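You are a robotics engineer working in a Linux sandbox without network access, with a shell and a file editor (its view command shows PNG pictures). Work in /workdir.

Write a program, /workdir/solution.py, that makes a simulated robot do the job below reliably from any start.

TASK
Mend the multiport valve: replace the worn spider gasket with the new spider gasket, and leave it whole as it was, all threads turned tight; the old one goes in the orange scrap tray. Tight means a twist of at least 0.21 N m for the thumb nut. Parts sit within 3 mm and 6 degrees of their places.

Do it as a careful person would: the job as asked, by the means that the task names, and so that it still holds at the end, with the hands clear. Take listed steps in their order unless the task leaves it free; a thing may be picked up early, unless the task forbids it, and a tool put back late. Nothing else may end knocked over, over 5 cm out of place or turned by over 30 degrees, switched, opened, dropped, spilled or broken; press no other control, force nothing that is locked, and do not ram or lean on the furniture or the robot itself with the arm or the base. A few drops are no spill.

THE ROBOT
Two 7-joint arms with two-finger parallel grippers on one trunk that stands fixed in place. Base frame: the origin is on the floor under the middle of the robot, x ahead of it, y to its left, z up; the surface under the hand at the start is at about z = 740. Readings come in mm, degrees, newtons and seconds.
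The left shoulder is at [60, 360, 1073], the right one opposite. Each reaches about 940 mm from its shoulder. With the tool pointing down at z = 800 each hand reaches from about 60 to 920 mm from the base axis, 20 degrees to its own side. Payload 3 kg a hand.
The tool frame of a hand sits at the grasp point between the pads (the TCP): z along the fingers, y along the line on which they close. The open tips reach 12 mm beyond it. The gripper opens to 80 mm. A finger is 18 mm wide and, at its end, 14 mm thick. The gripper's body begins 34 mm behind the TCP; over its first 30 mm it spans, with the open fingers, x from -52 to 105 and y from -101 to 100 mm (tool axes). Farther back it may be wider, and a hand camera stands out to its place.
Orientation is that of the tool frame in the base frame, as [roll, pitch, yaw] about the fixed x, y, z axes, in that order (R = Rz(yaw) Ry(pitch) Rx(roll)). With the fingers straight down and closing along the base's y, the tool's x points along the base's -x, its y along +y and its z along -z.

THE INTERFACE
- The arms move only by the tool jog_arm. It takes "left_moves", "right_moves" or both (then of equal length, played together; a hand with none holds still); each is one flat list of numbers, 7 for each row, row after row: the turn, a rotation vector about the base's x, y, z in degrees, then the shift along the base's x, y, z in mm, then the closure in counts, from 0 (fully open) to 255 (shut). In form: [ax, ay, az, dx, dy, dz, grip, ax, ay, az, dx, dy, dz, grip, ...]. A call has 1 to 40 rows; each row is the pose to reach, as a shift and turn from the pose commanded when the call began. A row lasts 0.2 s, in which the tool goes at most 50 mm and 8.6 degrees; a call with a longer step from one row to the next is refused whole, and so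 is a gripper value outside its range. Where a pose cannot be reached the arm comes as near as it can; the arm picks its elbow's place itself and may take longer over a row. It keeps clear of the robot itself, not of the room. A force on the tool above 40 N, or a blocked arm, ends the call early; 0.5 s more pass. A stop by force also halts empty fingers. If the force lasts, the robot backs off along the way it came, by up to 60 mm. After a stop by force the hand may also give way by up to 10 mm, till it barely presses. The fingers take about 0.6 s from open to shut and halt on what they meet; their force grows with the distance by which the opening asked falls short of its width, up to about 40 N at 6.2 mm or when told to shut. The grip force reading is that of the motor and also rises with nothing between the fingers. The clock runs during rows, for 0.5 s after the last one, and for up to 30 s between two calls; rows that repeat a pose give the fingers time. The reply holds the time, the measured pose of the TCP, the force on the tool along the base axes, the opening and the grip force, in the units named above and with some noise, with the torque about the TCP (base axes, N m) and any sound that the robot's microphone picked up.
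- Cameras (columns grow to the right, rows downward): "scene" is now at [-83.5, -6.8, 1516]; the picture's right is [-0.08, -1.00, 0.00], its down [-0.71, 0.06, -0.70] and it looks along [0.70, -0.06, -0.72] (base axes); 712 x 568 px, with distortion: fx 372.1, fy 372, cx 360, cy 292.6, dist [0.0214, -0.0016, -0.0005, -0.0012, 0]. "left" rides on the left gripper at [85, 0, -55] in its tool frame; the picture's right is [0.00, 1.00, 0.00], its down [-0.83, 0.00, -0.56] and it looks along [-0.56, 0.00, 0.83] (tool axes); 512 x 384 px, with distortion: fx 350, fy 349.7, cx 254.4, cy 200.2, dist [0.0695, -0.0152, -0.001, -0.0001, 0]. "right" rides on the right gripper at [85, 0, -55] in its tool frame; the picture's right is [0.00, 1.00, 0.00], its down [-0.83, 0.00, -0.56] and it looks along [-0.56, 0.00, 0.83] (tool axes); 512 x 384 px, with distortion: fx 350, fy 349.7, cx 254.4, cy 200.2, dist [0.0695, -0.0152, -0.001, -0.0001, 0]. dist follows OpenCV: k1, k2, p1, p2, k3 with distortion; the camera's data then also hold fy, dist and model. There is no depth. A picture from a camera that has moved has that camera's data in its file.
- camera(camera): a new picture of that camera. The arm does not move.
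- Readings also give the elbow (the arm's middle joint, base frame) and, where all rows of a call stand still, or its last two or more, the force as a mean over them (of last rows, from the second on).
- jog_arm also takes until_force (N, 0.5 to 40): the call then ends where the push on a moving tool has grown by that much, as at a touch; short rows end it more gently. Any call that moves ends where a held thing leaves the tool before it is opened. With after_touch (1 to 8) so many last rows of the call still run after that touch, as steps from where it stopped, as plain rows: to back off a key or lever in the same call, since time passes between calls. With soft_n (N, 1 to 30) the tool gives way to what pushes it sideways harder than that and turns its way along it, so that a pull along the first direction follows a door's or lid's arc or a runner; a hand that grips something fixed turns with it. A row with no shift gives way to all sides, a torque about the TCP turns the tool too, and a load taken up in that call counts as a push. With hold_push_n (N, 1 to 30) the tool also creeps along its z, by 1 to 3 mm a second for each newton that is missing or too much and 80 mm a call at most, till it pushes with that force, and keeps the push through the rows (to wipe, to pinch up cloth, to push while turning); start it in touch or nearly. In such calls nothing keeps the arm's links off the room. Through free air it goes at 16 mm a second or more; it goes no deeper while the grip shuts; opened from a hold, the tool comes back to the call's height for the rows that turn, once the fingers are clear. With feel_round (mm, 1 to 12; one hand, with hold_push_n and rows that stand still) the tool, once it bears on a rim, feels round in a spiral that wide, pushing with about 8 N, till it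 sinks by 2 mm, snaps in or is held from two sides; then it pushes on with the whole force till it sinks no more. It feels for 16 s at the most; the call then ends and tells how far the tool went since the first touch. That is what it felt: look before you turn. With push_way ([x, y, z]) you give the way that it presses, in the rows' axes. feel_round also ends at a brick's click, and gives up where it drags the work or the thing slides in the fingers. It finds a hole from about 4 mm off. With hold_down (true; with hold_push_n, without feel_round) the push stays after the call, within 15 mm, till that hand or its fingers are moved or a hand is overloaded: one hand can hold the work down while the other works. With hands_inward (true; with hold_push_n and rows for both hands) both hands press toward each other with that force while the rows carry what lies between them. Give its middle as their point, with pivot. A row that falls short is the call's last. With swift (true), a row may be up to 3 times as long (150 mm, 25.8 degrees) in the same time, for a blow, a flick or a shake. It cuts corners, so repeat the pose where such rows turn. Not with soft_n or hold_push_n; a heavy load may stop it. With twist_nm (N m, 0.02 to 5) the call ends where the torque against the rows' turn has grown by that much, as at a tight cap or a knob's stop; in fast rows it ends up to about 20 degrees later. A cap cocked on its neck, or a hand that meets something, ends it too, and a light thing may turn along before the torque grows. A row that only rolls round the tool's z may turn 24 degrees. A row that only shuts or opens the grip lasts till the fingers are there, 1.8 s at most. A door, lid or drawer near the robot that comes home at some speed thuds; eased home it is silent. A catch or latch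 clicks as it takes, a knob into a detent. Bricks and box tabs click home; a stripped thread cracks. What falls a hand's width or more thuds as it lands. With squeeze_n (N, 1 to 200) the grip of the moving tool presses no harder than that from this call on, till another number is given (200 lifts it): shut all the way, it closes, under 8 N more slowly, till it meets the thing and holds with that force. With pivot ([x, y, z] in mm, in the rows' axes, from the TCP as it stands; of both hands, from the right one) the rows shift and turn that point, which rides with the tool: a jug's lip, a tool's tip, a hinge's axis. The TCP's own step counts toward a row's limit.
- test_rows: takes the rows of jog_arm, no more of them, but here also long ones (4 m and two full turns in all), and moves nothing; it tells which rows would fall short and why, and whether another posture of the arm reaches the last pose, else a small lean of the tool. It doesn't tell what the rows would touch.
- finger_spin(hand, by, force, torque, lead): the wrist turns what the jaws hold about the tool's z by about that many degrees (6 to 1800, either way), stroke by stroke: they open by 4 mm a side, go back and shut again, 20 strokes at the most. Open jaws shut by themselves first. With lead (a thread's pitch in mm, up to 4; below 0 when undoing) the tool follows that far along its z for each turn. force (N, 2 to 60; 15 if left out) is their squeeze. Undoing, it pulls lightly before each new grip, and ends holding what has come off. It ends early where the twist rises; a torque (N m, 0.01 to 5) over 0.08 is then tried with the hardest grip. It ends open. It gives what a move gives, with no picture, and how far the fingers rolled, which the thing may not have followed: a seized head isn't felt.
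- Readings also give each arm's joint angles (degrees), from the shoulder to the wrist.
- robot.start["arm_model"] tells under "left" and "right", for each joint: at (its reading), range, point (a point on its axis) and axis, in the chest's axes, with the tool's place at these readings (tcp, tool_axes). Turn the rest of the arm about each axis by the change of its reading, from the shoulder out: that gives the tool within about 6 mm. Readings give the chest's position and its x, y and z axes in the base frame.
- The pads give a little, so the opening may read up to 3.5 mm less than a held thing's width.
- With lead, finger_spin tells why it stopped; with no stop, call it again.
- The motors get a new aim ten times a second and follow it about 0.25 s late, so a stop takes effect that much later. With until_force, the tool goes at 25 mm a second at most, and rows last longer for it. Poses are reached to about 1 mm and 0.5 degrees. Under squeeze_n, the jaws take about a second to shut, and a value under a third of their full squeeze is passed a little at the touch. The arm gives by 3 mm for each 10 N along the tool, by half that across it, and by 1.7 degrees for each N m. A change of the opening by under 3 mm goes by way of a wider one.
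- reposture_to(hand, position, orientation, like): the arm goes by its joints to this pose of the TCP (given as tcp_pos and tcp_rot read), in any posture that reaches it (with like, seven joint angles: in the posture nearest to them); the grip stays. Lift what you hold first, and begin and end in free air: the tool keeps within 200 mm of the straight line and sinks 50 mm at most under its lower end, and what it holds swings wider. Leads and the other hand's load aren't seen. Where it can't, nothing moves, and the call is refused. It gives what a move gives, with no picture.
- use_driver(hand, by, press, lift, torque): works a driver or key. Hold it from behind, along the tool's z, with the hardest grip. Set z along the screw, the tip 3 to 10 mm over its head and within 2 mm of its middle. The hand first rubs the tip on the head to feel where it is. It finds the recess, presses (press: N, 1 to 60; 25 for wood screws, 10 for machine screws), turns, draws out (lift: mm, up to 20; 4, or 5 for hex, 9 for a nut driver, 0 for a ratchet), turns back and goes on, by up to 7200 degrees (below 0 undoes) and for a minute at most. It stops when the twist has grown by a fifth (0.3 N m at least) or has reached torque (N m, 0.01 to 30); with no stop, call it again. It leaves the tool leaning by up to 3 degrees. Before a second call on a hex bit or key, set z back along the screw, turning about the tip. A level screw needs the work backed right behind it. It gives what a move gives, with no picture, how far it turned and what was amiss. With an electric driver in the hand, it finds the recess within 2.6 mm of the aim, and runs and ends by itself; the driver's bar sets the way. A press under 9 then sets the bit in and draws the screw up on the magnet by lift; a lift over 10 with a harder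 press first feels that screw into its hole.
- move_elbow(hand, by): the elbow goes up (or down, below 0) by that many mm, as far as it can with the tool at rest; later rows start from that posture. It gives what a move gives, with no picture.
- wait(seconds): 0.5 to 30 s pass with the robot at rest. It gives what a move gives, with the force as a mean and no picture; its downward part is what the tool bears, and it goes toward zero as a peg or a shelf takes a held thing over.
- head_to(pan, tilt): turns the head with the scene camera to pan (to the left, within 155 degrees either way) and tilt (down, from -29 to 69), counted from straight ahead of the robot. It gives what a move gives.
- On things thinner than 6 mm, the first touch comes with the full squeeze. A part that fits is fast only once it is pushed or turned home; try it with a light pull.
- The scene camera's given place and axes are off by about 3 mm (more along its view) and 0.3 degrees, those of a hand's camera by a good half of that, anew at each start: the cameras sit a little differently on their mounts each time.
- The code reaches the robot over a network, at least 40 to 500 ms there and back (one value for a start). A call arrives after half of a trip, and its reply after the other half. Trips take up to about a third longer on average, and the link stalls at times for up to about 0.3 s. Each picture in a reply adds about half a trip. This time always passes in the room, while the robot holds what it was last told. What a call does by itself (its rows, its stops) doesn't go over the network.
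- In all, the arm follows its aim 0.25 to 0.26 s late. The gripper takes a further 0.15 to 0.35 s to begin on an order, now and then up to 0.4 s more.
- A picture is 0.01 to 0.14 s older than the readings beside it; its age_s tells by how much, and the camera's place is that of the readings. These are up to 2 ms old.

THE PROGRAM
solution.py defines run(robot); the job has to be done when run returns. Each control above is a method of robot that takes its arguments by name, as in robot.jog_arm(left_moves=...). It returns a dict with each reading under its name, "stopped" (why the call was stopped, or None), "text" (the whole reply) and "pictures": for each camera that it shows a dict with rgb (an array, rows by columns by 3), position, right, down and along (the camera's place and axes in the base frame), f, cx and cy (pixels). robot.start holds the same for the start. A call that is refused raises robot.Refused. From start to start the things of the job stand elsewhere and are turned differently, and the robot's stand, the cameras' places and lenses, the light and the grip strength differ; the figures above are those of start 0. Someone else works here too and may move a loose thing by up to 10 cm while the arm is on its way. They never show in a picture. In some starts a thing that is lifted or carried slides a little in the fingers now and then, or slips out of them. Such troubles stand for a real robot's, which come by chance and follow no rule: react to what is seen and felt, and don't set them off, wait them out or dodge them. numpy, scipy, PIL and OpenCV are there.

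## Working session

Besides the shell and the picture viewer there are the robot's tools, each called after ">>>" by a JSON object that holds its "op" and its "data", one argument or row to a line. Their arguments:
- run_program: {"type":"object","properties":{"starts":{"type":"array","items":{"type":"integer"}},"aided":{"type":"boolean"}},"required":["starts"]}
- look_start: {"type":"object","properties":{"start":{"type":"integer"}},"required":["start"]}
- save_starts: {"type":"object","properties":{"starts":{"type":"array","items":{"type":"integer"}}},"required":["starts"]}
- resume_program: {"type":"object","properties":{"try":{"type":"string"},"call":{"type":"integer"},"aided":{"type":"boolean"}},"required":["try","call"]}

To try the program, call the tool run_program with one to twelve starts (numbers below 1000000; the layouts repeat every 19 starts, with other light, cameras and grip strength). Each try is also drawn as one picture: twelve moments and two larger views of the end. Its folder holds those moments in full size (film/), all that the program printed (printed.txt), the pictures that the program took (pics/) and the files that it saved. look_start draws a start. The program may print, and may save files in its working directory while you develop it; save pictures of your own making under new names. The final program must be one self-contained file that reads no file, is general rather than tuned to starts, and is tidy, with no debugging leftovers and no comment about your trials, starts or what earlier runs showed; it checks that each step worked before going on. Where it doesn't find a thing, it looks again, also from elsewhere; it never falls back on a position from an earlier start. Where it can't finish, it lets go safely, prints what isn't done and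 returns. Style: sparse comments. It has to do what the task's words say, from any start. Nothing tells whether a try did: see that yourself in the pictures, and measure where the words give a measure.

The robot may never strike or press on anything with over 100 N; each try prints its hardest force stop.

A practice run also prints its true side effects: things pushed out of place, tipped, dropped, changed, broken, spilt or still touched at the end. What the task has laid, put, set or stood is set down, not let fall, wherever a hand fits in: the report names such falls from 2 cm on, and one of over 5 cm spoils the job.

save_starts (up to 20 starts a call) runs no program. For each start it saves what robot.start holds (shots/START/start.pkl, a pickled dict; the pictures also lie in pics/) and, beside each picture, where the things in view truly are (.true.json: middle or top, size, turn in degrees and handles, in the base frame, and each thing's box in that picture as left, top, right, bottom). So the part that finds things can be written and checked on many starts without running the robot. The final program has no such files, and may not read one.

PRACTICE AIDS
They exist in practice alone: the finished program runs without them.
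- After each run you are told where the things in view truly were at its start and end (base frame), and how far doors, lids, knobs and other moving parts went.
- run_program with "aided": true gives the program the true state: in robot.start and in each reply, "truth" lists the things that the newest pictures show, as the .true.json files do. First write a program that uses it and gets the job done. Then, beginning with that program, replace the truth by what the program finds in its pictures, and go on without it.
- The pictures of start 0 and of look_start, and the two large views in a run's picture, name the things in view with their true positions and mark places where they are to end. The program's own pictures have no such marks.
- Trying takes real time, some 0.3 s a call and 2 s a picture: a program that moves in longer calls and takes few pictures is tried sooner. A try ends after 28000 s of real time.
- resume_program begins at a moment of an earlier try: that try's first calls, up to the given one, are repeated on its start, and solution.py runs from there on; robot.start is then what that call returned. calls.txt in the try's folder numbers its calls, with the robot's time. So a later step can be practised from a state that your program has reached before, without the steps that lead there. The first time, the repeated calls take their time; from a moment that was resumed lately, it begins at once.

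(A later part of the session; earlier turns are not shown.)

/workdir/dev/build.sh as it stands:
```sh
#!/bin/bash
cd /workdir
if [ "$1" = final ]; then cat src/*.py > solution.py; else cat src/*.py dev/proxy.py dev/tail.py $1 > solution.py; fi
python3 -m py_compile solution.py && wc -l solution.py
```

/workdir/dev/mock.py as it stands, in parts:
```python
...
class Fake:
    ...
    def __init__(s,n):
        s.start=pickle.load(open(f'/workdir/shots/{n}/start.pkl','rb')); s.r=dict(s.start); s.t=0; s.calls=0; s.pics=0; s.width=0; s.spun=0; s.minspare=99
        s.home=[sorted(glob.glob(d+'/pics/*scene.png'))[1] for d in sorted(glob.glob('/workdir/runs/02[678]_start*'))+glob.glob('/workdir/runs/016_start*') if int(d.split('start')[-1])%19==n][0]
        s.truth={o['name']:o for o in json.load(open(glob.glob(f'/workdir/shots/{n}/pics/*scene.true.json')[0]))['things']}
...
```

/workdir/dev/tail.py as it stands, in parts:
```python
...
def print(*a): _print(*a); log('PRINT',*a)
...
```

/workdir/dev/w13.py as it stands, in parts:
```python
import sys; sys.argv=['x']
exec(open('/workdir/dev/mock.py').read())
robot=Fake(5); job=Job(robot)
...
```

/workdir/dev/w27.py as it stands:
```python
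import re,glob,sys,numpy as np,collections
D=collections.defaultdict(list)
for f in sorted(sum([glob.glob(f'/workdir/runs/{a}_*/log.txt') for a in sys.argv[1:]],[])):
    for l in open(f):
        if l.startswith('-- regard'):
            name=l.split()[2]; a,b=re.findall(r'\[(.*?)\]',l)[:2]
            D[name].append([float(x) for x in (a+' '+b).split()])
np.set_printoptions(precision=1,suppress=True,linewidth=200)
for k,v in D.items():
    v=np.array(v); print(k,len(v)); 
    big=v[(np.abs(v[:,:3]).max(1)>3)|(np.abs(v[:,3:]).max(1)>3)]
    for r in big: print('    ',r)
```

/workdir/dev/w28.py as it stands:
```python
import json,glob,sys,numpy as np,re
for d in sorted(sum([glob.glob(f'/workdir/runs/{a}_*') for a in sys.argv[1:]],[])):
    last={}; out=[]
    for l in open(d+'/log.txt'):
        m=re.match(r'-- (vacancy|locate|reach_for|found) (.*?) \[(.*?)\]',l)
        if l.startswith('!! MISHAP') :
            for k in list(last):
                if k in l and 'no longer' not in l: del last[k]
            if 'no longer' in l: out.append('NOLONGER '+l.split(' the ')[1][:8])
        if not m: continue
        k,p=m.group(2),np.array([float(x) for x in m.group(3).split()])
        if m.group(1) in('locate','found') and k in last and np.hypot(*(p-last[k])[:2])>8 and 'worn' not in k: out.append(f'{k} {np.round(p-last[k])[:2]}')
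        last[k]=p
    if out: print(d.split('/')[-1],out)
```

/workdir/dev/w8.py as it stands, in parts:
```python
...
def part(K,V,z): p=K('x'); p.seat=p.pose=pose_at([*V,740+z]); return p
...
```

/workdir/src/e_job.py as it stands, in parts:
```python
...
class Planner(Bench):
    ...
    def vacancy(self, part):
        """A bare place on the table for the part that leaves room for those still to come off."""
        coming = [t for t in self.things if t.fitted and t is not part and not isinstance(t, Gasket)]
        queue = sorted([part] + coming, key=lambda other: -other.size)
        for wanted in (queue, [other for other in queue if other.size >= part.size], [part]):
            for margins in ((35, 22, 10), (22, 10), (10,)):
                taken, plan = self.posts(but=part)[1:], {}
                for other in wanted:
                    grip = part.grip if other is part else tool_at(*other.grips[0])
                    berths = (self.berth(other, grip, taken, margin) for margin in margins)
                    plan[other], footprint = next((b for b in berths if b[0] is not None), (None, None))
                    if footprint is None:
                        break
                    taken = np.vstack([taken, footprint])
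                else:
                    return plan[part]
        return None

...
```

```bash
cd /workdir && python3 - <<'E'
def sub(f,a,b):
    s=open(f).read(); assert s.count(a)==1,(f,a,s.count(a)); open(f,'w').write(s.replace(a,b))
sub('/workdir/dev/mock.py',"glob.glob('/workdir/runs/02[678]_start*'))+glob.glob('/workdir/runs/016_start*')","glob.glob('/workdir/runs/02[678]_start*'))+glob.glob('/workdir/runs/01[6-8]_start*')+glob.glob('/workdir/runs/02[1-5]_start*')")
e='/workdir/src/e_job.py'
sub(e,'''"""A bare place on the table for the part that leaves room for those still to come off."""''',
'''"""A bare place for the part that leaves room for those still to come off; what rolls chooses first."""''')
sub(e,"""        for wanted in (queue, [other for other in queue if other.size >= part.size], [part]):
""","""        nuts_first = sorted(queue, key=lambda other: not isinstance(other, Nut))
        for wanted in (nuts_first, queue, [other for other in queue if other.size >= part.size], [part]):
""")
E
(python3 dev/mock.py 0 1 2 3 4 5 6 7 8 > /tmp/a.txt 2>&1 & python3 dev/mock.py 9 10 11 12 13 14 15 16 17 18 > /tmp/b.txt 2>&1; wait; cat /tmp/a.txt /tmp/b.txt | sed 's/<[^>]*> //g;s/swing [0-9]* *//g')
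```

```text
0 [ 680. -110.] right t 782 minspare 99 plan s 0.4 haeR(30,-240) th1R(110,-190) th2L(-30,180) th3R(110,-280) corR(80,-590) rorR(-70,-550)
1 [680. -60.] right t 789 minspare 99 plan s 0.2 haeR(-60,-540) th1R(90,-180) th2L(-40,180) th3R(-30,-180) corR(70,-620) rorR(150,-260)
2 [ 730. -110.] right t 782 minspare 99 plan s 0.2 haeR(100,-220) th1R(20,-180) th2L(-30,180) th3R(-30,-240) corR(-70,-330) rorR(-30,-560)
3 [ 680. -110.] right t 776 minspare 99 plan s 0.5 haeR(-10,240) th1R(90,-190) th2L(50,180) th3R(-40,-180) corR(70,-590) rorR(140,-280)
4 [ 780. -110.] right t 934 minspare 99 plan s 1.3 haeR(-100,-170) th1R(-30,-620) th2L(30,240) th3R(-40,-420) corR(-40,-520) rorR(-80,200) 
5 [780.  40.] left t 974 minspare 99 plan s 1.7 haeL(-30,680) th1L(-100,-150) th2L(40,260) th3R(-40,-470) corL(-60,210) rorL(-60,580) 
Traceback (most recent call last):
  File "/workdir/dev/mock.py", line 69, in <module>
    robot=Fake(n); job=J(robot); spots=[]; parked=[]; tours=[]
  File "/workdir/dev/mock.py", line 11, in __init__
    s.home=[sorted(glob.glob(d+'/pics/*scene.png'))[1] for d in sorted(glob.glob('/workdir/runs/02[678]_start*'))+glob.glob('/workdir/runs/01[6-8]_start*')+glob.glob('/workdir/runs/02[1-5]_start*') if int(d.split('start')[-1])%19==n][0]
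            ~~~~~~~~~~~~~~~~~~~~~~~~~~~~~~~~~~~~~~~^^^
IndexError: list index out of range
9 [ 730. -110.] right t 791 minspare 99 plan s 0.4 haeR(-100,230) th1R(-10,-180) th2L(-20,180) th3R(-60,-240) corR(-20,-480) rorR(20,-620)
10 [ 680. -110.] right t 780 minspare 99 plan s 0.2 haeR(-80,-480) th1R(90,-190) th2L(-40,180) th3R(-30,-180) corR(-40,-290) rorR(150,-270)
11 [680. -60.] right t 777 minspare 99 plan s 0.4 haeR(130,-250) th1R(20,-180) th2L(-40,180) th3R(-40,-220) corR(-30,-570) rorR(-60,-310)
12 [780. -60.] right t 948 minspare 99 plan s 0.9 haeR(-120,200) th1R(0,-400) th2L(-40,180) th3R(-90,-150) corR(-30,-520) rorR(-30,-670) 
13 [ 780. -110.] right t 936 minspare 99 plan s 0.9 haeR(-100,-330) th1R(-60,170) th2L(-40,240) th3R(60,-180) corR(-10,-560) rorR(-50,-210) 
14 [ 680. -160.] right t 785 minspare 99 plan s 0.5 haeR(-20,250) th1R(20,-180) th2L(20,180) th3R(-30,-240) corR(-70,-490) rorR(60,-590)
15 [ 730. -110.] right t 786 minspare 99 plan s 0.6 haeR(-100,230) th1R(-20,-180) th2L(-30,180) th3R(-80,-160) corR(-30,-500) rorR(10,-640)
16 [ 730. -110.] right t 780 minspare 99 plan s 1.0 haeR(-100,230) th1R(50,-180) th2L(-20,180) th3R(-40,-180) corR(10,-580) rorR(-70,-270)
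17 [680.  40.] left t 785 minspare 99 plan s 2.9 haeL(80,220) th1L(-40,180) th2L(-40,260) th3R(-40,-180) corL(-40,590) rorL(70,690)
18 [680. -60.] right t 787 minspare 99 plan s 0.2 haeR(70,-660) th1R(100,-180) th2L(-30,180) th3R(-80,-170) corR(-20,-530) rorR(140,-440)
```

```bash
cd /workdir && sed -i "s/if int(d.split('start')\[-1\])%19==n\]/if int(d.split('start')[-1])%19==n and len(glob.glob(d+'\/pics\/*scene.png'))>1]/" dev/mock.py && python3 dev/mock.py 6 7 8 | sed 's/<[^>]*> //g;s/swing [0-9]* *//g'; dev/build.sh; python3 -c "print([(n,n%19) for n in range(399,420)])"
```

```text
6 [680.  40.] left t 786 minspare 99 plan s 0.2 haeL(150,250) th1L(40,180) th2L(-40,180) th3R(-40,-180) corL(70,640) rorL(-70,580)
7 [730.  40.] left t 939 minspare 99 plan s 1.8 haeL(-30,670) th1L(100,240) th2L(-70,-170) th3R(0,-190) corL(-60,210) rorL(50,590) 
8 [680. -10.] right t 792 minspare 99 plan s 0.3 haeR(50,-680) th1R(-50,-170) th2L(-30,180) th3R(-40,-420) corR(80,-520) rorR(-70,-570)
1594 solution.py
[(399, 0), (400, 1), (401, 2), (402, 3), (403, 4), (404, 5), (405, 6), (406, 7), (407, 8), (408, 9), (409, 10), (410, 11), (411, 12), (412, 13), (413, 14), (414, 15), (415, 16), (416, 17), (417, 18), (418, 0), (419, 1)]
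```

>>> {"op": "run_program", "data": {
  "starts": [400,401,403,404,405,406,407,411,412,413,414,416]
}}

```text
start 400: the program ran to its end; ended at 1090 s after 335 calls; force stops 0; side effects: none; picture: runs/029_start400/film.png
truly, at the start (base frame, mm): new spider gasket middle [686.0, -444.0, 763.0], turned -89.0 degrees; valve cover middle [696.0, -60.0, 851.0], turned -90.0 degrees; valve handle middle [644.0, -60.0, 887.0], turned -90.0 degrees; thumb nut middle [772.0, -60.0, 853.0], turned -90.0 degrees; thumb nut middle [627.0, 15.0, 853.0], turned -90.0 degrees; thumb nut middle [627.0, -135.0, 853.0], turned -90.0 degrees; scrap top [700.0, 340.0, 744.0], turned -90.0 degrees
truly, at the end (base frame, mm): valve cover middle [697.0, -60.0, 851.0], turned -90.0 degrees; valve handle middle [645.0, -61.0, 888.0], turned -90.0 degrees; thumb nut middle [772.0, -60.0, 853.0], turned 1.0 degrees; thumb nut middle [627.0, 15.0, 853.0], turned 99.0 degrees; thumb nut middle [627.0, -135.0, 853.0], turned 114.0 degrees; worn spider gasket middle [701.0, 342.0, 747.0], turned -90.0 degrees; scrap top [700.0, 340.0, 744.0], turned -90.0 degrees

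start 401: the program ran to its end; ended at 952 s after 342 calls; force stops 0; side effects: none; picture: runs/029_start401/film.png
truly, at the start (base frame, mm): new spider gasket middle [840.0, -532.0, 763.0], turned -65.0 degrees; valve cover middle [746.0, -110.0, 851.0], turned -90.0 degrees; valve handle middle [694.0, -110.0, 887.0], turned -90.0 degrees; thumb nut middle [822.0, -110.0, 853.0], turned -90.0 degrees; thumb nut middle [677.0, -35.0, 853.0], turned -90.0 degrees; thumb nut middle [677.0, -185.0, 853.0], turned -90.0 degrees; scrap top [750.0, 290.0, 744.0], turned -90.0 degrees; orange scrap tray middle [750.0, 290.0, 752.0], turned -90.0 degrees
truly, at the end (base frame, mm): valve cover middle [746.0, -110.0, 851.0], turned -90.0 degrees; valve handle middle [693.0, -111.0, 888.0], turned -90.0 degrees; thumb nut middle [822.0, -110.0, 853.0], turned -2.0 degrees; thumb nut middle [677.0, -35.0, 853.0], turned 105.0 degrees; thumb nut middle [677.0, -185.0, 853.0], turned 121.0 degrees; worn spider gasket middle [748.0, 289.0, 747.0], turned -90.0 degrees; scrap top [749.0, 289.0, 744.0], turned -90.0 degrees

start 403: the program ran to its end; ended at 1125 s after 398 calls; force stops 0; side effects: none; picture: runs/029_start403/film.png
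truly, at the start (base frame, mm): new spider gasket middle [814.0, -385.0, 763.0], turned -103.0 degrees; valve cover middle [796.0, -110.0, 851.0], turned -90.0 degrees; valve handle middle [744.0, -110.0, 887.0], turned -90.0 degrees; thumb nut middle [872.0, -110.0, 853.0], turned -90.0 degrees; thumb nut middle [727.0, -35.0, 853.0], turned -90.0 degrees; thumb nut middle [727.0, -186.0, 853.0], turned -90.0 degrees; scrap top [800.0, 290.0, 744.0], turned -90.0 degrees; orange scrap tray middle [800.0, 290.0, 752.0], turned -90.0 degrees
truly, at the end (base frame, mm): valve cover middle [798.0, -110.0, 851.0], turned -90.0 degrees; valve handle middle [744.0, -110.0, 888.0], turned -90.0 degrees; thumb nut middle [872.0, -110.0, 853.0], turned 20.0 degrees; thumb nut middle [727.0, -35.0, 853.0], turned 107.0 degrees; thumb nut middle [727.0, -186.0, 853.0], turned 97.0 degrees; worn spider gasket middle [800.0, 289.0, 747.0], turned -90.0 degrees; scrap top [802.0, 291.0, 744.0], turned -90.0 degrees

start 404: the program ran to its end; ended at 1250 s after 451 calls; force stops 0; side effects: none; picture: runs/029_start404/film.png
truly, at the start (base frame, mm): new spider gasket middle [797.0, -276.0, 763.0], turned -82.0 degrees; valve cover middle [796.0, 40.0, 851.0], turned -90.0 degrees; valve handle middle [744.0, 40.0, 887.0], turned -90.0 degrees; thumb nut middle [872.0, 40.0, 853.0], turned -90.0 degrees; thumb nut middle [727.0, 115.0, 853.0], turned -90.0 degrees; thumb nut middle [727.0, -35.0, 853.0], turned -90.0 degrees; scrap top [800.0, 440.0, 744.0], turned -90.0 degrees; gasket board middle [796.0, -276.0, 750.0], turned -82.0 degrees
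truly, at the end (base frame, mm): valve cover middle [797.0, 39.0, 851.0], turned -90.0 degrees; valve handle middle [744.0, 39.0, 888.0], turned -90.0 degrees; thumb nut middle [872.0, 40.0, 853.0], turned 54.0 degrees; thumb nut middle [727.0, 115.0, 853.0], turned 85.0 degrees; thumb nut middle [727.0, -35.0, 853.0], turned 111.0 degrees; worn spider gasket middle [799.0, 443.0, 747.0], turned -18.0 degrees; scrap top [800.0, 441.0, 744.0], turned -90.0 degrees

start 405: the program ran to its end; ended at 1101 s after 372 calls; force stops 1, the hardest at 40 N; side effects: none; picture: runs/029_start405/film.png
truly, at the start (base frame, mm): new spider gasket middle [837.0, -289.0, 763.0], turned -104.0 degrees; valve cover middle [697.0, 40.0, 851.0], turned -90.0 degrees; valve handle middle [644.0, 40.0, 887.0], turned -90.0 degrees; thumb nut middle [772.0, 40.0, 853.0], turned -90.0 degrees; thumb nut middle [627.0, 115.0, 853.0], turned -90.0 degrees; thumb nut middle [627.0, -36.0, 853.0], turned -90.0 degrees; scrap top [700.0, 440.0, 744.0], turned -90.0 degrees; orange scrap tray middle [700.0, 440.0, 752.0], turned -90.0 degrees
truly, at the end (base frame, mm): valve cover middle [696.0, 39.0, 851.0], turned -90.0 degrees; valve handle middle [643.0, 40.0, 888.0], turned -90.0 degrees; thumb nut middle [772.0, 40.0, 853.0], turned 112.0 degrees; thumb nut middle [627.0, 115.0, 853.0], turned 116.0 degrees; thumb nut middle [627.0, -36.0, 853.0], turned 107.0 degrees; worn spider gasket middle [699.0, 439.0, 747.0], turned -18.0 degrees; scrap top [700.0, 440.0, 744.0], turned -90.0 degrees
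Trouble: the hand has met something at the thumb nut 2.

start 406: the program ran to its end; ended at 1227 s after 412 calls; force stops 0; side effects: none; picture: runs/029_start406/film.png
truly, at the start (base frame, mm): new spider gasket middle [688.0, -323.0, 763.0], turned -115.0 degrees; valve cover middle [747.0, 40.0, 851.0], turned -90.0 degrees; valve handle middle [694.0, 40.0, 887.0], turned -90.0 degrees; thumb nut middle [822.0, 40.0, 853.0], turned -90.0 degrees; thumb nut middle [677.0, 115.0, 853.0], turned -90.0 degrees; thumb nut middle [677.0, -36.0, 853.0], turned -90.0 degrees; scrap top [750.0, 440.0, 744.0], turned -90.0 degrees; gasket board middle [688.0, -322.0, 750.0], turned -115.0 degrees
truly, at the end (base frame, mm): valve cover middle [745.0, 40.0, 851.0], turned -90.0 degrees; valve handle middle [693.0, 40.0, 887.0], turned -90.0 degrees; thumb nut middle [822.0, 40.0, 853.0], turned -17.0 degrees; thumb nut middle [677.0, 115.0, 853.0], turned 105.0 degrees; thumb nut middle [677.0, -36.0, 853.0], turned 9.0 degrees; worn spider gasket middle [746.0, 442.0, 747.0], turned -17.0 degrees; scrap top [750.0, 440.0, 744.0], turned -90.0 degrees

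start 407: the program ran to its end; ended at 1199 s after 404 calls; force stops 0; side effects: none; picture: runs/029_start407/film.png
truly, at the start (base frame, mm): new spider gasket middle [737.0, -301.0, 763.0], turned -76.0 degrees; valve cover middle [696.0, -10.0, 851.0], turned -90.0 degrees; valve handle middle [644.0, -10.0, 887.0], turned -90.0 degrees; thumb nut middle [772.0, -10.0, 853.0], turned -90.0 degrees; thumb nut middle [627.0, 65.0, 853.0], turned -90.0 degrees; thumb nut middle [627.0, -86.0, 853.0], turned -90.0 degrees; scrap top [700.0, 390.0, 744.0], turned -90.0 degrees; gasket board middle [736.0, -301.0, 750.0], turned -76.0 degrees
truly, at the end (base frame, mm): valve cover middle [696.0, -11.0, 851.0], turned -90.0 degrees; valve handle middle [643.0, -11.0, 888.0], turned -90.0 degrees; thumb nut middle [772.0, -10.0, 853.0], turned 95.0 degrees; thumb nut middle [627.0, 65.0, 853.0], turned 103.0 degrees; thumb nut middle [627.0, -86.0, 853.0], turned 100.0 degrees; worn spider gasket middle [700.0, 393.0, 747.0], turned -18.0 degrees; scrap top [700.0, 391.0, 744.0], turned -90.0 degrees
Trouble: the rotor does not sit right.

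start 411: the program ran to its end; ended at 1244 s after 415 calls; force stops 0; side effects: none; picture: runs/029_start411/film.png
truly, at the start (base frame, mm): new spider gasket middle [783.0, -326.0, 763.0], turned -80.0 degrees; valve cover middle [796.0, -60.0, 851.0], turned -90.0 degrees; valve handle middle [744.0, -60.0, 887.0], turned -90.0 degrees; thumb nut middle [872.0, -60.0, 853.0], turned -90.0 degrees; thumb nut middle [727.0, 15.0, 853.0], turned -90.0 degrees; thumb nut middle [727.0, -136.0, 853.0], turned -90.0 degrees; scrap top [800.0, 340.0, 744.0], turned -90.0 degrees; gasket board middle [782.0, -326.0, 750.0], turned -80.0 degrees
truly, at the end (base frame, mm): valve cover middle [797.0, -59.0, 851.0], turned -90.0 degrees; valve handle middle [744.0, -60.0, 888.0], turned -90.0 degrees; thumb nut middle [872.0, -60.0, 853.0], turned -31.0 degrees; thumb nut middle [727.0, 15.0, 853.0], turned 111.0 degrees; thumb nut middle [727.0, -136.0, 853.0], turned 101.0 degrees; worn spider gasket middle [800.0, 340.0, 747.0], turned -91.0 degrees; scrap top [800.0, 339.0, 744.0], turned -90.0 degrees
Trouble: the cover is no longer where it was.

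start 412: the program ran to its end; ended at 1232 s after 407 calls; force stops 0; side effects: none; picture: runs/029_start412/film.png
truly, at the start (base frame, mm): new spider gasket middle [837.0, -473.0, 763.0], turned -122.0 degrees; valve cover middle [796.0, -110.0, 851.0], turned -90.0 degrees; valve handle middle [744.0, -110.0, 887.0], turned -90.0 degrees; thumb nut middle [872.0, -110.0, 853.0], turned -90.0 degrees; thumb nut middle [727.0, -35.0, 853.0], turned -90.0 degrees; thumb nut middle [727.0, -186.0, 853.0], turned -90.0 degrees; scrap top [800.0, 290.0, 744.0], turned -90.0 degrees
truly, at the end (base frame, mm): valve cover middle [796.0, -110.0, 851.0], turned -90.0 degrees; valve handle middle [743.0, -111.0, 888.0], turned -90.0 degrees; thumb nut middle [872.0, -110.0, 853.0], turned -12.0 degrees; thumb nut middle [727.0, -35.0, 853.0], turned 104.0 degrees; thumb nut middle [727.0, -186.0, 853.0], turned 114.0 degrees; worn spider gasket middle [800.0, 290.0, 747.0], turned -90.0 degrees; scrap top [800.0, 290.0, 744.0], turned -90.0 degrees

start 413: the program ran to its end; ended at 1005 s after 344 calls; force stops 0; side effects: none; picture: runs/029_start413/film.png
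truly, at the start (base frame, mm): new spider gasket middle [781.0, -551.0, 763.0], turned -55.0 degrees; valve cover middle [696.0, -160.0, 851.0], turned -90.0 degrees; valve handle middle [644.0, -160.0, 887.0], turned -90.0 degrees; thumb nut middle [772.0, -160.0, 853.0], turned -90.0 degrees; thumb nut middle [627.0, -85.0, 853.0], turned -90.0 degrees; thumb nut middle [627.0, -236.0, 853.0], turned -90.0 degrees; scrap top [700.0, 240.0, 744.0], turned -90.0 degrees
truly, at the end (base frame, mm): valve cover middle [695.0, -160.0, 851.0], turned -90.0 degrees; valve handle middle [643.0, -161.0, 887.0], turned -90.0 degrees; thumb nut middle [772.0, -160.0, 853.0], turned 107.0 degrees; thumb nut middle [627.0, -85.0, 853.0], turned 123.0 degrees; thumb nut middle [627.0, -236.0, 853.0], turned 101.0 degrees; worn spider gasket middle [700.0, 242.0, 747.0], turned -91.0 degrees; scrap top [702.0, 242.0, 744.0], turned -91.0 degrees

start 414: the program ran to its end; ended at 1199 s after 408 calls; force stops 0; side effects: none; picture: runs/029_start414/film.png
truly, at the start (base frame, mm): new spider gasket middle [761.0, -419.0, 763.0], turned -96.0 degrees; valve cover middle [746.0, -110.0, 851.0], turned -90.0 degrees; valve handle middle [694.0, -110.0, 887.0], turned -90.0 degrees; thumb nut middle [822.0, -110.0, 853.0], turned -90.0 degrees; thumb nut middle [677.0, -35.0, 853.0], turned -90.0 degrees; thumb nut middle [677.0, -185.0, 853.0], turned -90.0 degrees; scrap top [750.0, 290.0, 744.0], turned -90.0 degrees; orange scrap tray middle [750.0, 290.0, 752.0], turned -90.0 degrees
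truly, at the end (base frame, mm): valve cover middle [745.0, -111.0, 851.0], turned -90.0 degrees; valve handle middle [693.0, -110.0, 888.0], turned -90.0 degrees; thumb nut middle [822.0, -110.0, 853.0], turned 41.0 degrees; thumb nut middle [677.0, -35.0, 853.0], turned 108.0 degrees; thumb nut middle [677.0, -185.0, 853.0], turned 104.0 degrees; worn spider gasket middle [749.0, 291.0, 747.0], turned -90.0 degrees; scrap top [751.0, 291.0, 744.0], turned -90.0 degrees

start 416: the program ran to its end; ended at 997 s after 340 calls; force stops 0; side effects: none; picture: runs/029_start416/film.png
truly, at the start (base frame, mm): new spider gasket middle [753.0, -397.0, 763.0], turned -123.0 degrees; valve cover middle [696.0, 40.0, 851.0], turned -90.0 degrees; valve handle middle [644.0, 40.0, 887.0], turned -90.0 degrees; thumb nut middle [772.0, 40.0, 853.0], turned -90.0 degrees; thumb nut middle [627.0, 115.0, 853.0], turned -90.0 degrees; thumb nut middle [627.0, -35.0, 853.0], turned -90.0 degrees; scrap top [700.0, 440.0, 744.0], turned -90.0 degrees
truly, at the end (base frame, mm): valve cover middle [697.0, 39.0, 851.0], turned -90.0 degrees; valve handle middle [644.0, 40.0, 888.0], turned -90.0 degrees; thumb nut middle [772.0, 40.0, 853.0], turned 124.0 degrees; thumb nut middle [627.0, 115.0, 853.0], turned 102.0 degrees; thumb nut middle [627.0, -35.0, 853.0], turned 110.0 degrees; worn spider gasket middle [699.0, 441.0, 747.0], turned -18.0 degrees; scrap top [700.0, 440.0, 744.0], turned -90.0 degrees
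```

```bash
cd /workdir; for s in 400 406; do echo "=== $s"; grep -n "== screw\|-- twist\|== unscrew\|-- sink thumb" runs/029_start$s/log.txt | cut -c1-120; done; awk '/== put_on thumb nut 1/{f=1} f' runs/029_start400/log.txt | awk '/== screw/{g=1} g' | sed '/CHECKPOINT/q' | cut -c1-190
```

```text
=== 400
62:== unscrew thumb nut 1
92:== unscrew thumb nut 2
123:== unscrew thumb nut 3
335:-- sink thumb nut 3 True off [-0.57  0.33  0.55]
337:== screw thumb nut 3
358:-- twist True 2183.054979116406
388:-- sink thumb nut 2 True off [-0.37 -0.81  1.52]
390:== screw thumb nut 2
414:-- twist True 2194.4069832999594
445:-- sink thumb nut 1 True off [-0.77  0.3   1.54]
447:== screw thumb nut 1
468:-- twist True 2183.4493212010857
=== 406
63:== unscrew thumb nut 1
114:== unscrew thumb nut 2
145:== unscrew thumb nut 3
368:-- sink thumb nut 3 True off [1.06 0.57 0.1 ]
370:== screw thumb nut 3
394:-- twist True 2191.2600892089868
423:-- sink thumb nut 2 True off [ 0.54 -1.06  0.01]
425:== screw thumb nut 2
450:-- twist True 2207.8424393994483
484:-- sink thumb nut 1 True off [0.46 0.25 0.65]
486:== screw thumb nut 1
549:-- twist True 2192.1817242194247
== screw thumb nut 1
#293 953.7 jog right_m=1 p[773.5 -60.0 867.6] r[-180.0 0.1 179.4] F[0.2 0.6 -0.6] Mz0.04 w41.0 g0.1 j7 33.1
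#294 958.3 jog right_m=13 p[773.1 -59.0 867.3] r[179.9 0.1 37.6] F[0.7 0.7 0.7] Mz0.02 w28.1 g38.8 j7 -176.5
#295 961.8 jog right_m=13,twist_n=0.36 p[771.6 -58.9 866.3] r[-180.0 0.0 99.1] F[-3.2 1.9 -0.1] Mz-0.03 w28.1 g38.7 j7 108.2
#296 967.0 jog right_m=16 p[772.6 -59.5 867.1] r[179.9 -0.1 37.7] F[0.8 0.5 -0.9] Mz0.0 w28.3 g38.6 j7 -176.7
#297 970.6 jog right_m=13,twist_n=0.36 p[771.8 -59.3 866.5] r[-180.0 -0.1 99.1] F[-4.4 -1.7 0.6] Mz-0.03 w28.3 g38.8 j7 108.6
#298 976.0 jog right_m=16 p[772.6 -59.5 867.9] r[-179.9 -0.2 37.4] F[-0.8 2.1 0.2] Mz0.01 w28.8 g39.1 j7 -176.2
#299 979.8 jog right_m=13,twist_n=0.36 p[771.8 -59.2 866.6] r[-179.9 -0.1 99.1] F[-6.2 -1.6 0.4] Mz0.04 w28.8 g39.3 j7 108.8
#300 985.1 jog right_m=16 p[772.4 -59.4 868.6] r[180.0 -0.3 37.4] F[-0.6 2.0 1.1] Mz0.03 w28.2 g39.1 j7 -176.2
#301 988.7 jog right_m=13,twist_n=0.36 p[771.8 -59.3 867.6] r[-179.9 -0.2 99.3] F[-5.3 -1.4 3.5] Mz-0.03 w28.2 g39.2 j7 108.8
#302 993.9 jog right_m=16 p[772.5 -59.5 867.2] r[180.0 0.1 37.7] F[-0.7 0.3 0.6] Mz0.04 w28.7 g39.0 j7 -176.6
#303 997.5 jog right_m=13,twist_n=0.36 p[772.0 -59.0 866.3] r[-179.9 0.0 99.4] F[-3.9 -0.6 0.1] Mz0.02 w28.7 g39.0 j7 109.0
#304 1002.7 jog right_m=16 p[773.0 -59.1 868.3] r[179.8 0.0 37.3] F[1.0 -1.5 0.2] Mz-0.02 w28.8 g39.0 j7 -175.9
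#305 1006.3 jog right_m=13,twist_n=0.36 p[771.6 -58.7 867.3] r[179.9 -0.1 99.2] F[-2.8 -2.7 0.7] Mz-0.02 w28.8 g39.1 j7 109.3
#306 1011.5 jog right_m=16 p[772.7 -59.4 867.6] r[180.0 -0.1 37.6] F[-0.2 0.1 0.3] Mz0.06 w29.0 g39.4 j7 -176.3
#307 1017.5 jog right_m=25,twist_n=0.36 p[771.8 -59.2 866.7] r[-180.0 -0.2 99.1] F[-2.5 0.3 0.0] Mz-0.01 w29.0 g39.1 j7 109.0
#308 1022.6 jog right_m=16 p[772.8 -59.7 867.3] r[-179.5 0.1 37.7] F[-2.5 1.1 -0.3] Mz0.02 w29.0 g39.4 j7 -177.2
#309 1025.5 jog right_m=25,twist_n=0.36 p[772.4 -60.7 867.1] r[-180.0 0.1 -56.6] F[-4.1 -5.1 1.1] Mz-0.14 w29.1 g39.3 j7 -85.1
     >> stopped in row 10 (right hand): the torque grew by the amount asked; the commanded pose is now the measured one
#310 1028.6 jog right_m=5 p[771.9 -60.2 867.1] r[-179.9 0.1 -91.0] F[0.5 4.4 0.9] Mz-0.06 w29.0 g39.1 j7 -52.2
#311 1030.4 jog right_m=4 p[771.9 -60.2 867.1] r[179.9 -0.1 -93.4] F[-6.3 -3.1 2.2] Mz0.42 w29.0 g39.0 j7 -50.0
-- twist True 2183.4493212010857
#312 1032.2 jog right_m=2 p[772.3 -59.8 866.8] r[-179.7 -0.1 -94.0] F[0.0 -0.8 -0.1] Mz0.0 w40.8 g0.0 j7 -49.2
#313 1034.0 jog right_m=4 p[773.2 -59.8 899.2] r[-179.7 -0.1 -94.0] F[-0.2 0.2 0.4] Mz0.05 w40.8 g0.1 j7 -49.7
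#314 1034.0 cam camera=right
-- lies_at thumb nut 1 True [-0.23  0.5  -6.74] yaw -0.0 tilt 1.5 q 0.77 
-- lies_at thumb nut 1 True [-0.23  0.5  -6.74] yaw -0.0 tilt 1.5 q 0.77 
== CHECKPOINT 13 call 314
```

```bash
cd /workdir && grep -B16 -A22 "MISHAP" runs/029_start405/log.txt | grep -v "   pair" | cut -c1-210; echo ======; grep -B22 -A30 "MISHAP" runs/029_start407/log.txt | grep -v "   pair" | cut -c1-230
```

```text
== screw thumb nut 2
#250 733.0 jog left_mo=1 p[625.1 115.5 867.5] r[-179.7 -0.1 120.5] F[0.2 0.8 -0.4] Mz-0.03 w40.4 g0.1 j7 -21.3
#251 736.4 jog left_mo=10 p[627.4 116.2 868.0] r[-179.7 -0.1 -100.4] F[6.6 -2.4 0.0] Mz0.0 w29.0 g36.1 j7 104.8
#252 739.6 jog left_mo=13,twist_n=0.36 p[626.3 115.8 866.8] r[-179.7 -0.2 -38.7] F[2.4 0.4 1.1] Mz0.06 w29.0 g35.7 j7 -165.9
#253 745.2 jog left_mo=16 p[627.3 114.6 866.5] r[-179.4 0.0 -100.5] F[5.0 -1.1 0.1] Mz0.0 w29.0 g35.6 j7 105.5
#254 748.4 jog left_mo=13,twist_n=0.36 p[627.5 114.9 865.4] r[-179.5 -0.3 -38.5] F[5.8 -1.3 -0.6] Mz0.01 w29.0 g36.4 j7 -165.7
#255 753.4 jog left_mo=16 p[627.2 114.7 866.5] r[-179.5 -0.5 -100.3] F[6.8 -2.6 -0.6] Mz-0.03 w29.0 g35.7 j7 104.7
#256 756.6 jog left_mo=13,twist_n=0.36 p[627.5 114.9 865.8] r[-179.5 -0.4 -38.5] F[10.8 -3.3 -0.6] Mz0.04 w29.0 g36.0 j7 -165.3
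#257 761.6 jog left_mo=16 p[627.1 115.1 867.2] r[-179.3 -0.2 -100.7] F[6.0 -1.6 -0.1] Mz0.03 w29.1 g35.4 j7 105.2
#258 764.8 jog left_mo=13,twist_n=0.36 p[627.3 115.1 866.5] r[-179.5 -0.4 -38.7] F[7.6 -3.8 1.3] Mz-0.02 w29.1 g36.0 j7 -165.7
#259 769.4 jog left_mo=16 p[627.1 115.1 867.2] r[-179.4 -0.4 -100.5] F[6.5 -1.9 -0.5] Mz0.03 w28.3 g35.7 j7 104.6
#260 772.6 jog left_mo=13,twist_n=0.36 p[627.2 115.2 866.0] r[-179.5 -0.4 -38.7] F[8.2 -2.1 0.5] Mz-0.02 w28.3 g35.3 j7 -165.4
#261 777.6 jog left_mo=16 p[627.1 115.4 867.1] r[-179.4 -0.4 -100.5] F[6.8 -1.3 0.0] Mz0.0 w28.5 g36.1 j7 105.3
#262 780.8 jog left_mo=13,twist_n=0.36 p[627.0 115.2 866.1] r[-179.4 -0.3 -38.7] F[2.7 0.3 -0.3] Mz-0.03 w28.5 g36.3 j7 -165.6
#263 785.8 jog left_mo=16 p[627.5 115.1 867.2] r[-179.7 -0.1 -100.3] F[-0.2 0.8 -0.1] Mz0.03 w28.4 g35.8 j7 105.2
     >> stopped in row 16 (left hand): the force on the tool passed its limit at 40 N (the readings are from after the stop); the commanded pose is now the measured one
!! MISHAP in screw the hand has met something at the thumb nut 2
PRINT Trouble: the hand has met something at the thumb nut 2.
== free_hand
#264 787.0 jog left_mo=2 p[627.5 115.1 867.2] r[-179.7 -0.1 -100.3] F[-0.1 0.2 0.3] Mz0.01 w42.4 g0.0 j7 105.2
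#265 788.2 jog left_mo=3 p[626.8 115.4 896.8] r[-179.7 -0.1 -100.3] F[0.4 -0.3 0.0] Mz-0.01 w42.4 g0.1 j7 104.9
== rescue thumb nut 2
== find thumb nut 2
#266 796.9 jog left_mo=40 p[618.3 119.3 988.1] r[-179.6 0.2 -23.7] F[-0.3 0.4 -0.1] Mz0.03 w80.2 g0.1 j7 -168.5
#267 798.9 jog left_mo=7 p[609.3 124.2 1029.2] r[-179.8 -29.7 -23.5] F[0.0 0.4 0.4] Mz0.02 w80.2 g0.0 j7 -174.7
#268 798.9 cam camera=left
-- sightings [767. 230. 758.] t2 q1.00; [767. 230. 759.] t1 q0.99; [768. 231. 755.] t1 q0.98; [627. -34. 856.] t1 q0.97; [627. -34. 855.] t1 q0.97;
#269 817.2 jog left_mo=32 p[597.3 128.6 970.6] r[-179.6 0.0 156.6] F[-0.5 0.7 -0.3] Mz0.02 w80.2 g0.0 j7 4.5
#270 817.2 cam camera=left
-- found thumb nut 2 [627.21 115.05 837.01] yaw -75.0 tilt 1.2 axis [-0.    0.02  1.  ] 
#271 820.1 jog left_mo=8 p[634.1 285.0 891.1] r[-179.9 0.0 172.6] F[0.2 -0.9 0.6] Mz-0.04 w80.2 g0.2 j7 5.9
#272 820.1 cam camera=left
-- spot handle [679.52 277.07 740.21] yaw -0.9 tilt 0.1 q [1.   0.3  0.52 0.52]
======
     >> the right tool went since the first touch: [-0.8, -0.6, -0.2]
#179 576.2 jog right_m=3,until_f=5 p[680.7 -10.9 876.8] r[-179.6 0.0 -85.7] F[0.2 1.8 1.3] Mz0.0 w17.4 g32.2 j7 -42.8
     >> stopped in row 2 (right hand): the force on the tool changed by as much as was asked; the commanded pose now lies on the row's line, as far along as the tool got
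-- sink rotor True off [0.   0.14 0.44]
#180 577.6 jog right_m=2 p[680.1 -12.9 876.6] r[179.4 -0.3 -85.6] F[-0.1 -0.3 0.3] Mz0.01 w34.3 g0.0 j7 -43.4
#181 579.0 jog right_m=4 p[679.8 -12.7 913.0] r[179.4 -0.3 -85.7] F[-0.2 0.5 -0.6] Mz0.03 w34.3 g0.0 j7 -44.3
#182 579.0 cam camera=right
-- lies_at rotor False [-0.32 -0.39 -0.66] yaw 8.6 tilt 0.4 q 0.9 
== find rotor
#183 585.3 jog right_m=26 p[665.3 -21.1 1029.4] r[179.5 -30.2 29.3] F[-1.0 -0.4 -0.4] Mz-0.02 w79.9 g0.0 j7 -138.3
#184 585.3 cam camera=right
-- sightings [680. -12. 829.] t1 q1.00; [680. -12. 828.] t1 q1.00; [680. -12. 828.] t1 q1.00; [680. -12. 829.] t2 q1.00; [680. -13. 829.] t2 q1.00;
#185 617.5 jog right_m=32 p[650.9 -31.2 947.0] r[179.3 -0.2 -150.8] F[-0.6 -0.4 -0.9] Mz-0.03 w79.9 g0.0 j7 16.2
#186 617.5 cam camera=right
-- found rotor [680.41 -11.93 806.69] yaw 7.2 tilt 1.4 axis [-0.01 -0.02  1.  ] 
-- lies_at rotor False [-0.23 -1.81 -0.51] yaw 7.2 tilt 1.4 q 0.88 
!! MISHAP in put_on the rotor does not sit right
PRINT Trouble: the rotor does not sit right.
== free_hand
#187 619.4 jog right_m=2 p[650.9 -31.2 947.1] r[179.3 -0.2 -150.8] F[0.4 -0.8 -0.6] Mz0.01 w79.9 g0.1 j7 16.2
#188 620.7 jog right_m=3 p[649.2 -30.6 976.9] r[179.3 -0.1 -150.8] F[0.4 0.3 0.0] Mz0.02 w79.9 g0.1 j7 15.3
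== rescue rotor
== find rotor
#189 627.8 jog right_m=32 p[664.4 -23.0 1029.2] r[179.3 -30.1 29.0] F[0.4 -0.8 0.4] Mz0.01 w79.9 g0.0 j7 -137.7
#190 627.8 cam camera=right
-- sightings [680. -11. 828.] t1 q1.00; [680. -11. 828.] t1 q1.00; [680. -10. 828.] t3 q1.00; [680. -11. 828.] t1 q1.00; [680. -12. 829.] t2 q1.00;
#191 656.5 jog right_m=32 p[649.3 -30.7 945.9] r[179.5 -0.2 -150.8] F[-0.2 0.1 -0.4] Mz0.02 w79.9 g0.0 j7 16.3
#192 656.5 cam camera=right
-- found rotor [680.65 -11.75 806.61] yaw 7.6 tilt 1.1 axis [-0.01 -0.02  1.  ] 
#193 659.7 jog right_m=8 p[590.1 -195.9 889.3] r[179.3 0.0 -162.5] F[0.4 0.2 0.0] Mz0.02 w79.9 g0.1 j7 15.1
#194 659.7 cam camera=right
-- spot thumb nut 1 [ 632.  -181.8  740.2] yaw -0.0 tilt 0.0 q [1.   0.3  0.29 0.15]
#195 662.8 jog right_m=10 p[607.9 135.1 888.6] r[179.6 -0.3 -137.7] F[-0.1 -0.1 -0.5] Mz0.02 w79.9 g0.0 j7 15.8
#196 662.8 cam camera=right
-- spot thumb nut 2 [640.51 168.59 740.22] yaw 6.0 tilt 0.0 q [0.99 0.32 0.22 0.24]
-- lies_at rotor False [ 0.01 -1.64 -0.59] yaw 7.6 tilt 1.1 q 0.24 
-- lies_at rotor False [ 0.    0.   66.41] yaw -0.0 tilt 1.1 q 0.24 
#197 test_rows every row is in reach
-- option right (12, (array([680.06, -12.89, 875.6 ]), np.float64(37.58073732575471), np.float64(0.9589795919205962)), (42, np.float64(7.016709298534876e-15)))
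#198 666.2 jog right_m=10 p[679.5 -17.0 911.7] r[179.6 0.8 -142.7] F[0.6 0.5 0.8] Mz-0.02 w41.7 g0.0 j7 8.3
#199 667.2 jog right_m=2 p[680.7 -11.7 913.2] r[179.6 0.8 -142.2] F[0.6 1.0 -0.4] Mz0.02 w41.7 g0.1 j7 8.0
```

```bash
cd /workdir && awk '/== put_on rotor/{f=1} f' runs/029_start407/log.txt | head -32 | cut -c1-230; for r in runs/029_*; do grep -h "sink rotor" -B3 $r/log.txt | grep "^#" | tail -1 | cut -c1-120; grep -h "lies_at rotor" $r/log.txt | head -1; done
```

```text
== put_on rotor
#164 528.1 jog right_m=14 p[588.7 -553.8 890.6] r[-179.6 -0.2 159.8] F[-0.8 -0.9 -0.7] Mz0.01 w79.5 g0.1 j7 15.4
#165 528.1 cam camera=right
-- spot rotor [ 632.11 -569.69  740.17] yaw 0.3 tilt 0.0 q [0.95 0.95 0.14 0.23]
-- locate rotor [ 632.11 -569.69  740.17] yaw 0.3 tilt 0.0 
#166 536.5 jog right_m=18 p[632.8 -570.5 846.3] r[-179.6 0.0 -89.8] F[-0.1 -0.1 -0.3] Mz0.0 w34.2 g0.1 j7 -82.3
#167 536.5 cam camera=right
#168 537.8 jog right_m=2 p[632.0 -569.7 845.2] r[179.9 0.0 -89.8] F[0.6 0.1 -0.7] Mz0.0 w34.2 g0.1 j7 -82.3
#169 538.8 jog right_m=2 p[631.8 -569.5 846.4] r[179.9 0.0 -89.8] F[0.0 -0.2 -0.9] Mz0.01 w34.2 g0.1 j7 -82.3
#170 541.4 jog right_m=10,until_f=5 p[632.1 -569.3 810.0] r[179.9 0.0 -89.8] F[0.6 0.0 -0.4] Mz0.02 w34.2 g0.1 j7 -80.7
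-- reach_for rotor [ 631.8  -569.74  740.22] yaw 0.3 tilt 0.2 q [0.89 0.92] 
== take rotor
#171 542.9 jog right_m=2 p[632.1 -569.5 809.6] r[179.9 -0.4 -89.5] F[-0.4 -0.3 -0.1] Mz0.03 w17.4 g32.2 j7 -80.7
#172 544.3 jog right_m=4,until_f=15 p[632.3 -569.5 829.8] r[179.9 -0.4 -89.5] F[0.8 0.3 -1.6] Mz-0.01 w17.4 g32.4 j7 -81.3
== seat rotor
#173 551.6 jog right_m=33 p[680.0 -9.4 923.5] r[-179.8 -0.1 -89.8] F[0.3 0.2 -1.7] Mz-0.01 w17.4 g31.7 j7 -39.1
#174 551.6 cam camera=right
-- regard rotor slide [-0.93  0.06  0.16] [ 0.08 -0.22  0.14] q [0.85 0.85 0.84 0.85 0.85 0.85 0.84 0.85] 
#175 553.9 jog right_m=5,until_f=6 p[680.2 -11.2 902.9] r[-179.8 -0.1 -89.8] F[0.2 -0.1 -1.5] Mz0.02 w17.4 g32.0 j7 -38.8
#176 554.9 jog right_m=2 p[680.7 -10.8 902.3] r[179.7 -0.6 -89.7] F[0.1 -0.4 -2.0] Mz0.05 w17.4 g31.6 j7 -39.0
#177 557.0 jog right_m=16,until_f=5 p[681.0 -10.0 893.5] r[-179.9 -0.6 -89.8] F[0.1 1.0 -1.9] Mz-0.02 w17.4 g31.5 j7 -38.6
     >> stopped in row 7 (right hand): the force on the tool changed by as much as was asked; the commanded pose now lies on the row's line, as far along as the tool got
#178 575.2 jog right_m=3,hold_pu=9,feel_ro=4,push_wa=[0, 0, -1] p[680.5 -10.8 876.7] r[-179.3 0.0 -85.8] F[2.0 4.2 4.3] Mz0.04 w17.4 g32.3 j7 -42.4
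     >> the right tool went since the first touch: [-0.8, -0.6, -0.2]
#179 576.2 jog right_m=3,until_f=5 p[680.7 -10.9 876.8] r[-179.6 0.0 -85.7] F[0.2 1.8 1.3] Mz0.0 w17.4 g32.2 j7 -42.8
     >> stopped in row 2 (right hand): the force on the tool changed by as much as was asked; the commanded pose now lies on the row's line, as far along as the tool got
-- sink rotor True off [0.   0.14 0.44]
#180 577.6 jog right_m=2 p[680.1 -12.9 876.6] r[179.4 -0.3 -85.6] F[-0.1 -0.3 0.3] Mz0.01 w34.3 g0.0 j7 -43.4
#181 579.0 jog right_m=4 p[679.8 -12.7 913.0] r[179.4 -0.3 -85.7] F[-0.2 0.5 -0.6] Mz0.03 w34.3 g0.0 j7 -44.3
#182 579.0 cam camera=right
-- lies_at rotor False [-0.32 -0.39 -0.66] yaw 8.6 tilt 0.4 q 0.9 
== find rotor
#178 621.7 jog right_m=3,until_f=5 p[681.2 -60.2 877.2] r[-180.0 0.3 -90.4] F[0.5 -0.2 -0.1] Mz-0.02 w17.2 g38.9 j7 -47.
-- lies_at rotor True [ 0.64  0.38 -0.36] yaw 0.5 tilt 0.5 q 0.88 
#169 536.2 jog right_m=16,until_f=5 p[729.9 -111.0 876.1] r[-179.8 0.0 -90.3] F[-0.3 -0.2 -0.1] Mz0.0 w17.4 g41.8 j7 -55
-- lies_at rotor True [-1.13  0.82 -1.04] yaw 0.8 tilt 0.4 q 0.83 
#200 623.1 jog right_m=16,until_f=5 p[780.3 -109.6 876.3] r[180.0 0.0 -90.3] F[0.6 -0.4 -0.3] Mz0.01 w17.6 g35.5 j7 -57.
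-- lies_at rotor True [ 0.24  1.32 -0.39] yaw 1.3 tilt 0.6 q 0.86 
#221 683.1 jog left_mo=16,until_f=5 p[780.4 40.9 876.0] r[-179.8 0.5 89.7] F[0.2 0.6 -1.8] Mz-0.03 w17.3 g37.9 j7 -58.3
-- lies_at rotor True [-0.46 -0.74 -1.  ] yaw -1.1 tilt 0.3 q 0.83 
#173 553.0 jog left_mo=16,until_f=5 p[679.2 40.4 876.9] r[-179.8 0.0 89.8] F[0.5 0.7 -1.4] Mz0.02 w17.5 g35.9 j7 -43.8
-- lies_at rotor True [-1.03 -1.38 -1.14] yaw -1.4 tilt 0.4 q 0.83 
#204 676.6 jog left_mo=16,until_f=5 p[729.6 39.8 877.4] r[179.9 0.3 89.7] F[-0.2 0.8 0.0] Mz0.02 w17.2 g43.9 j7 -60.7
-- lies_at rotor True [-0.52 -2.08 -0.57] yaw -1.4 tilt 0.5 q 0.86 
#232 771.6 jog right_m=16,until_f=5 p[680.5 -12.2 876.9] r[180.0 0.3 -90.4] F[0.2 -0.2 -1.3] Mz0.0 w17.3 g32.3 j7 -39.1
-- lies_at rotor False [-0.32 -0.39 -0.66] yaw 8.6 tilt 0.4 q 0.9 
#197 655.3 jog right_m=3,until_f=5 p[779.6 -58.4 876.2] r[180.0 0.5 -89.9] F[0.0 -0.8 -0.5] Mz0.03 w17.3 g36.9 j7 -53.3
-- lies_at rotor True [-0.62  2.09 -0.82] yaw 1.5 tilt 0.5 q 0.85 
#203 668.2 jog right_m=16,until_f=5 p[779.3 -111.6 875.1] r[-179.8 0.2 -89.9] F[-0.2 2.0 -0.3] Mz-0.04 w17.5 g34.8 j7 -5
-- lies_at rotor True [-0.51  0.16 -0.83] yaw 2.0 tilt 0.6 q 0.86 
#180 580.7 jog right_m=16,until_f=5 p[679.1 -162.1 879.9] r[179.7 0.1 -89.5] F[1.1 0.8 -2.0] Mz0.01 w17.3 g42.1 j7 -56.6
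-- lies_at rotor True [-0.6   0.21 -0.5 ] yaw 1.4 tilt 0.9 q 0.89 
#200 653.5 jog right_m=16,until_f=5 p[730.1 -109.6 877.9] r[-179.9 0.2 -89.8] F[-0.7 0.0 0.1] Mz0.01 w17.2 g36.9 j7 -58.
-- lies_at rotor True [ 0.17  1.73 -0.43] yaw 1.2 tilt 0.6 q 0.87 
#177 573.2 jog left_mo=16,until_f=5 p[679.3 39.5 876.4] r[-180.0 -0.8 90.3] F[0.0 0.6 -2.2] Mz-0.05 w17.7 g43.5 j7 -38.4
-- lies_at rotor True [ 0.18 -0.99 -0.95] yaw -1.2 tilt 0.7 q 0.86 
```

```bash
cd /workdir && python3 dev/w27.py 029; grep -c "slipped" runs/029_*/log.txt | tr '\n' ' '; python3 dev/w28.py 029; cat runs/029_*/printed.txt
```

```text
handle 24
     [-3.2  0.3  1.1 -0.   1.2 -0.2]
     [-3.4 -0.2  2.1 -0.   0.4 -0.2]
     [-4.  -0.2  0.9 -0.   0.5 -0.1]
     [-3.1 -0.6  2.1 -0.   1.8 -0.1]
thumb 74
     [-5.2 -0.2  0.2 -0.  -0.2  0. ]
     [-3.9 -0.6 -0.9  0.1  0.7 -0. ]
cover 24
rotor 25
     [-1.5 -0.6  3.3  0.1  0.1  0.6]
worn 12
new 12
runs/029_start400/log.txt:0 runs/029_start401/log.txt:0 runs/029_start403/log.txt:0 runs/029_start404/log.txt:0 runs/029_start405/log.txt:0 runs/029_start406/log.txt:0 runs/029_start407/log.txt:0 runs/029_start411/log.txt:0 runs/029_start412/log.txt:0 runs/029_start413/log.txt:0 runs/029_start414/log.txt:0 runs/029_start416/log.txt:0 029_start400 ['new gasket [ -5. 384.]', 'rotor [ 152. -230.]', 'cover [  61. -611.]', 'thumb nut 3 [  24. -116.]', 'thumb nut 2 [ 12. 105.]', 'thumb nut 1 [ -52. -177.]', 'handle [ -70. -542.]']
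029_start401 ['new gasket [-110.  424.]', 'rotor [ -30. -571.]', 'cover [ -70. -330.]', 'thumb nut 3 [  21. -145.]', 'thumb nut 2 [ 11. 105.]', 'thumb nut 1 [ -64. -179.]', 'handle [  98. -223.]']
029_start403 ['new gasket [-33. 275.]', 'rotor [ -29. -610.]', 'cover [ -30. -460.]', 'thumb nut 3 [ -46. -255.]', 'thumb nut 2 [ 21. 166.]', 'thumb nut 1 [-152.  172.]', 'handle [-109. -168.]']
029_start404 ['new gasket [-16. 317.]', 'rotor [-40. 570.]', 'cover [-61. 209.]', 'thumb nut 3 [  12. -393.]', 'thumb nut 2 [ 90. 186.]', 'thumb nut 1 [-192. -151.]', 'handle [-33. 670.]']
029_start405 ['new gasket [-157.  328.]', 'rotor [-71. 590.]', 'cover [ 80. 640.]', 'thumb nut 3 [  12. -105.]', 'thumb nut 2 [181. 174.]', 'thumb nut 1 [ -4. 190.]', 'handle [  0. 237.]']
029_start406 ['new gasket [ 43. 362.]', 'rotor [ 60. 590.]', 'cover [-60. 211.]', 'thumb nut 3 [  72. -105.]', 'thumb nut 2 [ -18. -244.]', 'thumb nut 1 [  6. 180.]', 'handle [-33. 671.]']
029_start407 ['new gasket [-56. 291.]', 'rotor [ -49. -560.]', 'rotor [ 49. 558.]', 'rotor [ -61. -577.]', 'cover [  90. -519.]', 'thumb nut 3 [  20. -354.]', 'thumb nut 2 [ 12. 104.]', 'thumb nut 1 [-141. -172.]', 'handle [  70. -691.]']
029_start411 ['new gasket [ -1. 267.]', 'rotor [ -30. -669.]', 'cover [ -30. -520.]', 'NOLONGER cover is', 'cover [-55. -84.]', 'thumb nut 3 [-49. -75.]', 'thumb nut 2 [ 11. 106.]', 'thumb nut 1 [ -91. -399.]', 'handle [-119.  199.]']
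029_start412 ['new gasket [-56. 363.]', 'rotor [ -42. -201.]', 'cover [  -9. -559.]', 'thumb nut 3 [-68. 214.]', 'thumb nut 2 [ 22. 165.]', 'thumb nut 1 [-149.  168.]', 'handle [-100. -320.]']
029_start413 ['new gasket [-99. 392.]', 'rotor [ -52. -501.]', 'cover [ -61. -282.]', 'thumb nut 3 [  12. -105.]', 'thumb nut 2 [ 23. 105.]', 'thumb nut 1 [ -61. -187.]', 'handle [  61. -566.]']
029_start414 ['new gasket [-30. 308.]', 'rotor [   2. -640.]', 'cover [   1. -491.]', 'thumb nut 3 [  12. -105.]', 'thumb nut 2 [ 15. 107.]', 'thumb nut 1 [ -43. -159.]', 'handle [-70. 227.]']
029_start416 ['new gasket [-72. 436.]', 'rotor [159. 249.]', 'cover [ 61. 628.]', 'thumb nut 3 [  21. -107.]', 'thumb nut 2 [ 2. 95.]', 'thumb nut 1 [ -1. 189.]', 'handle [ -0. 241.]']
Trouble: the hand has met something at the thumb nut 2.
Trouble: the rotor does not sit right.
Trouble: the cover is no longer where it was.
```

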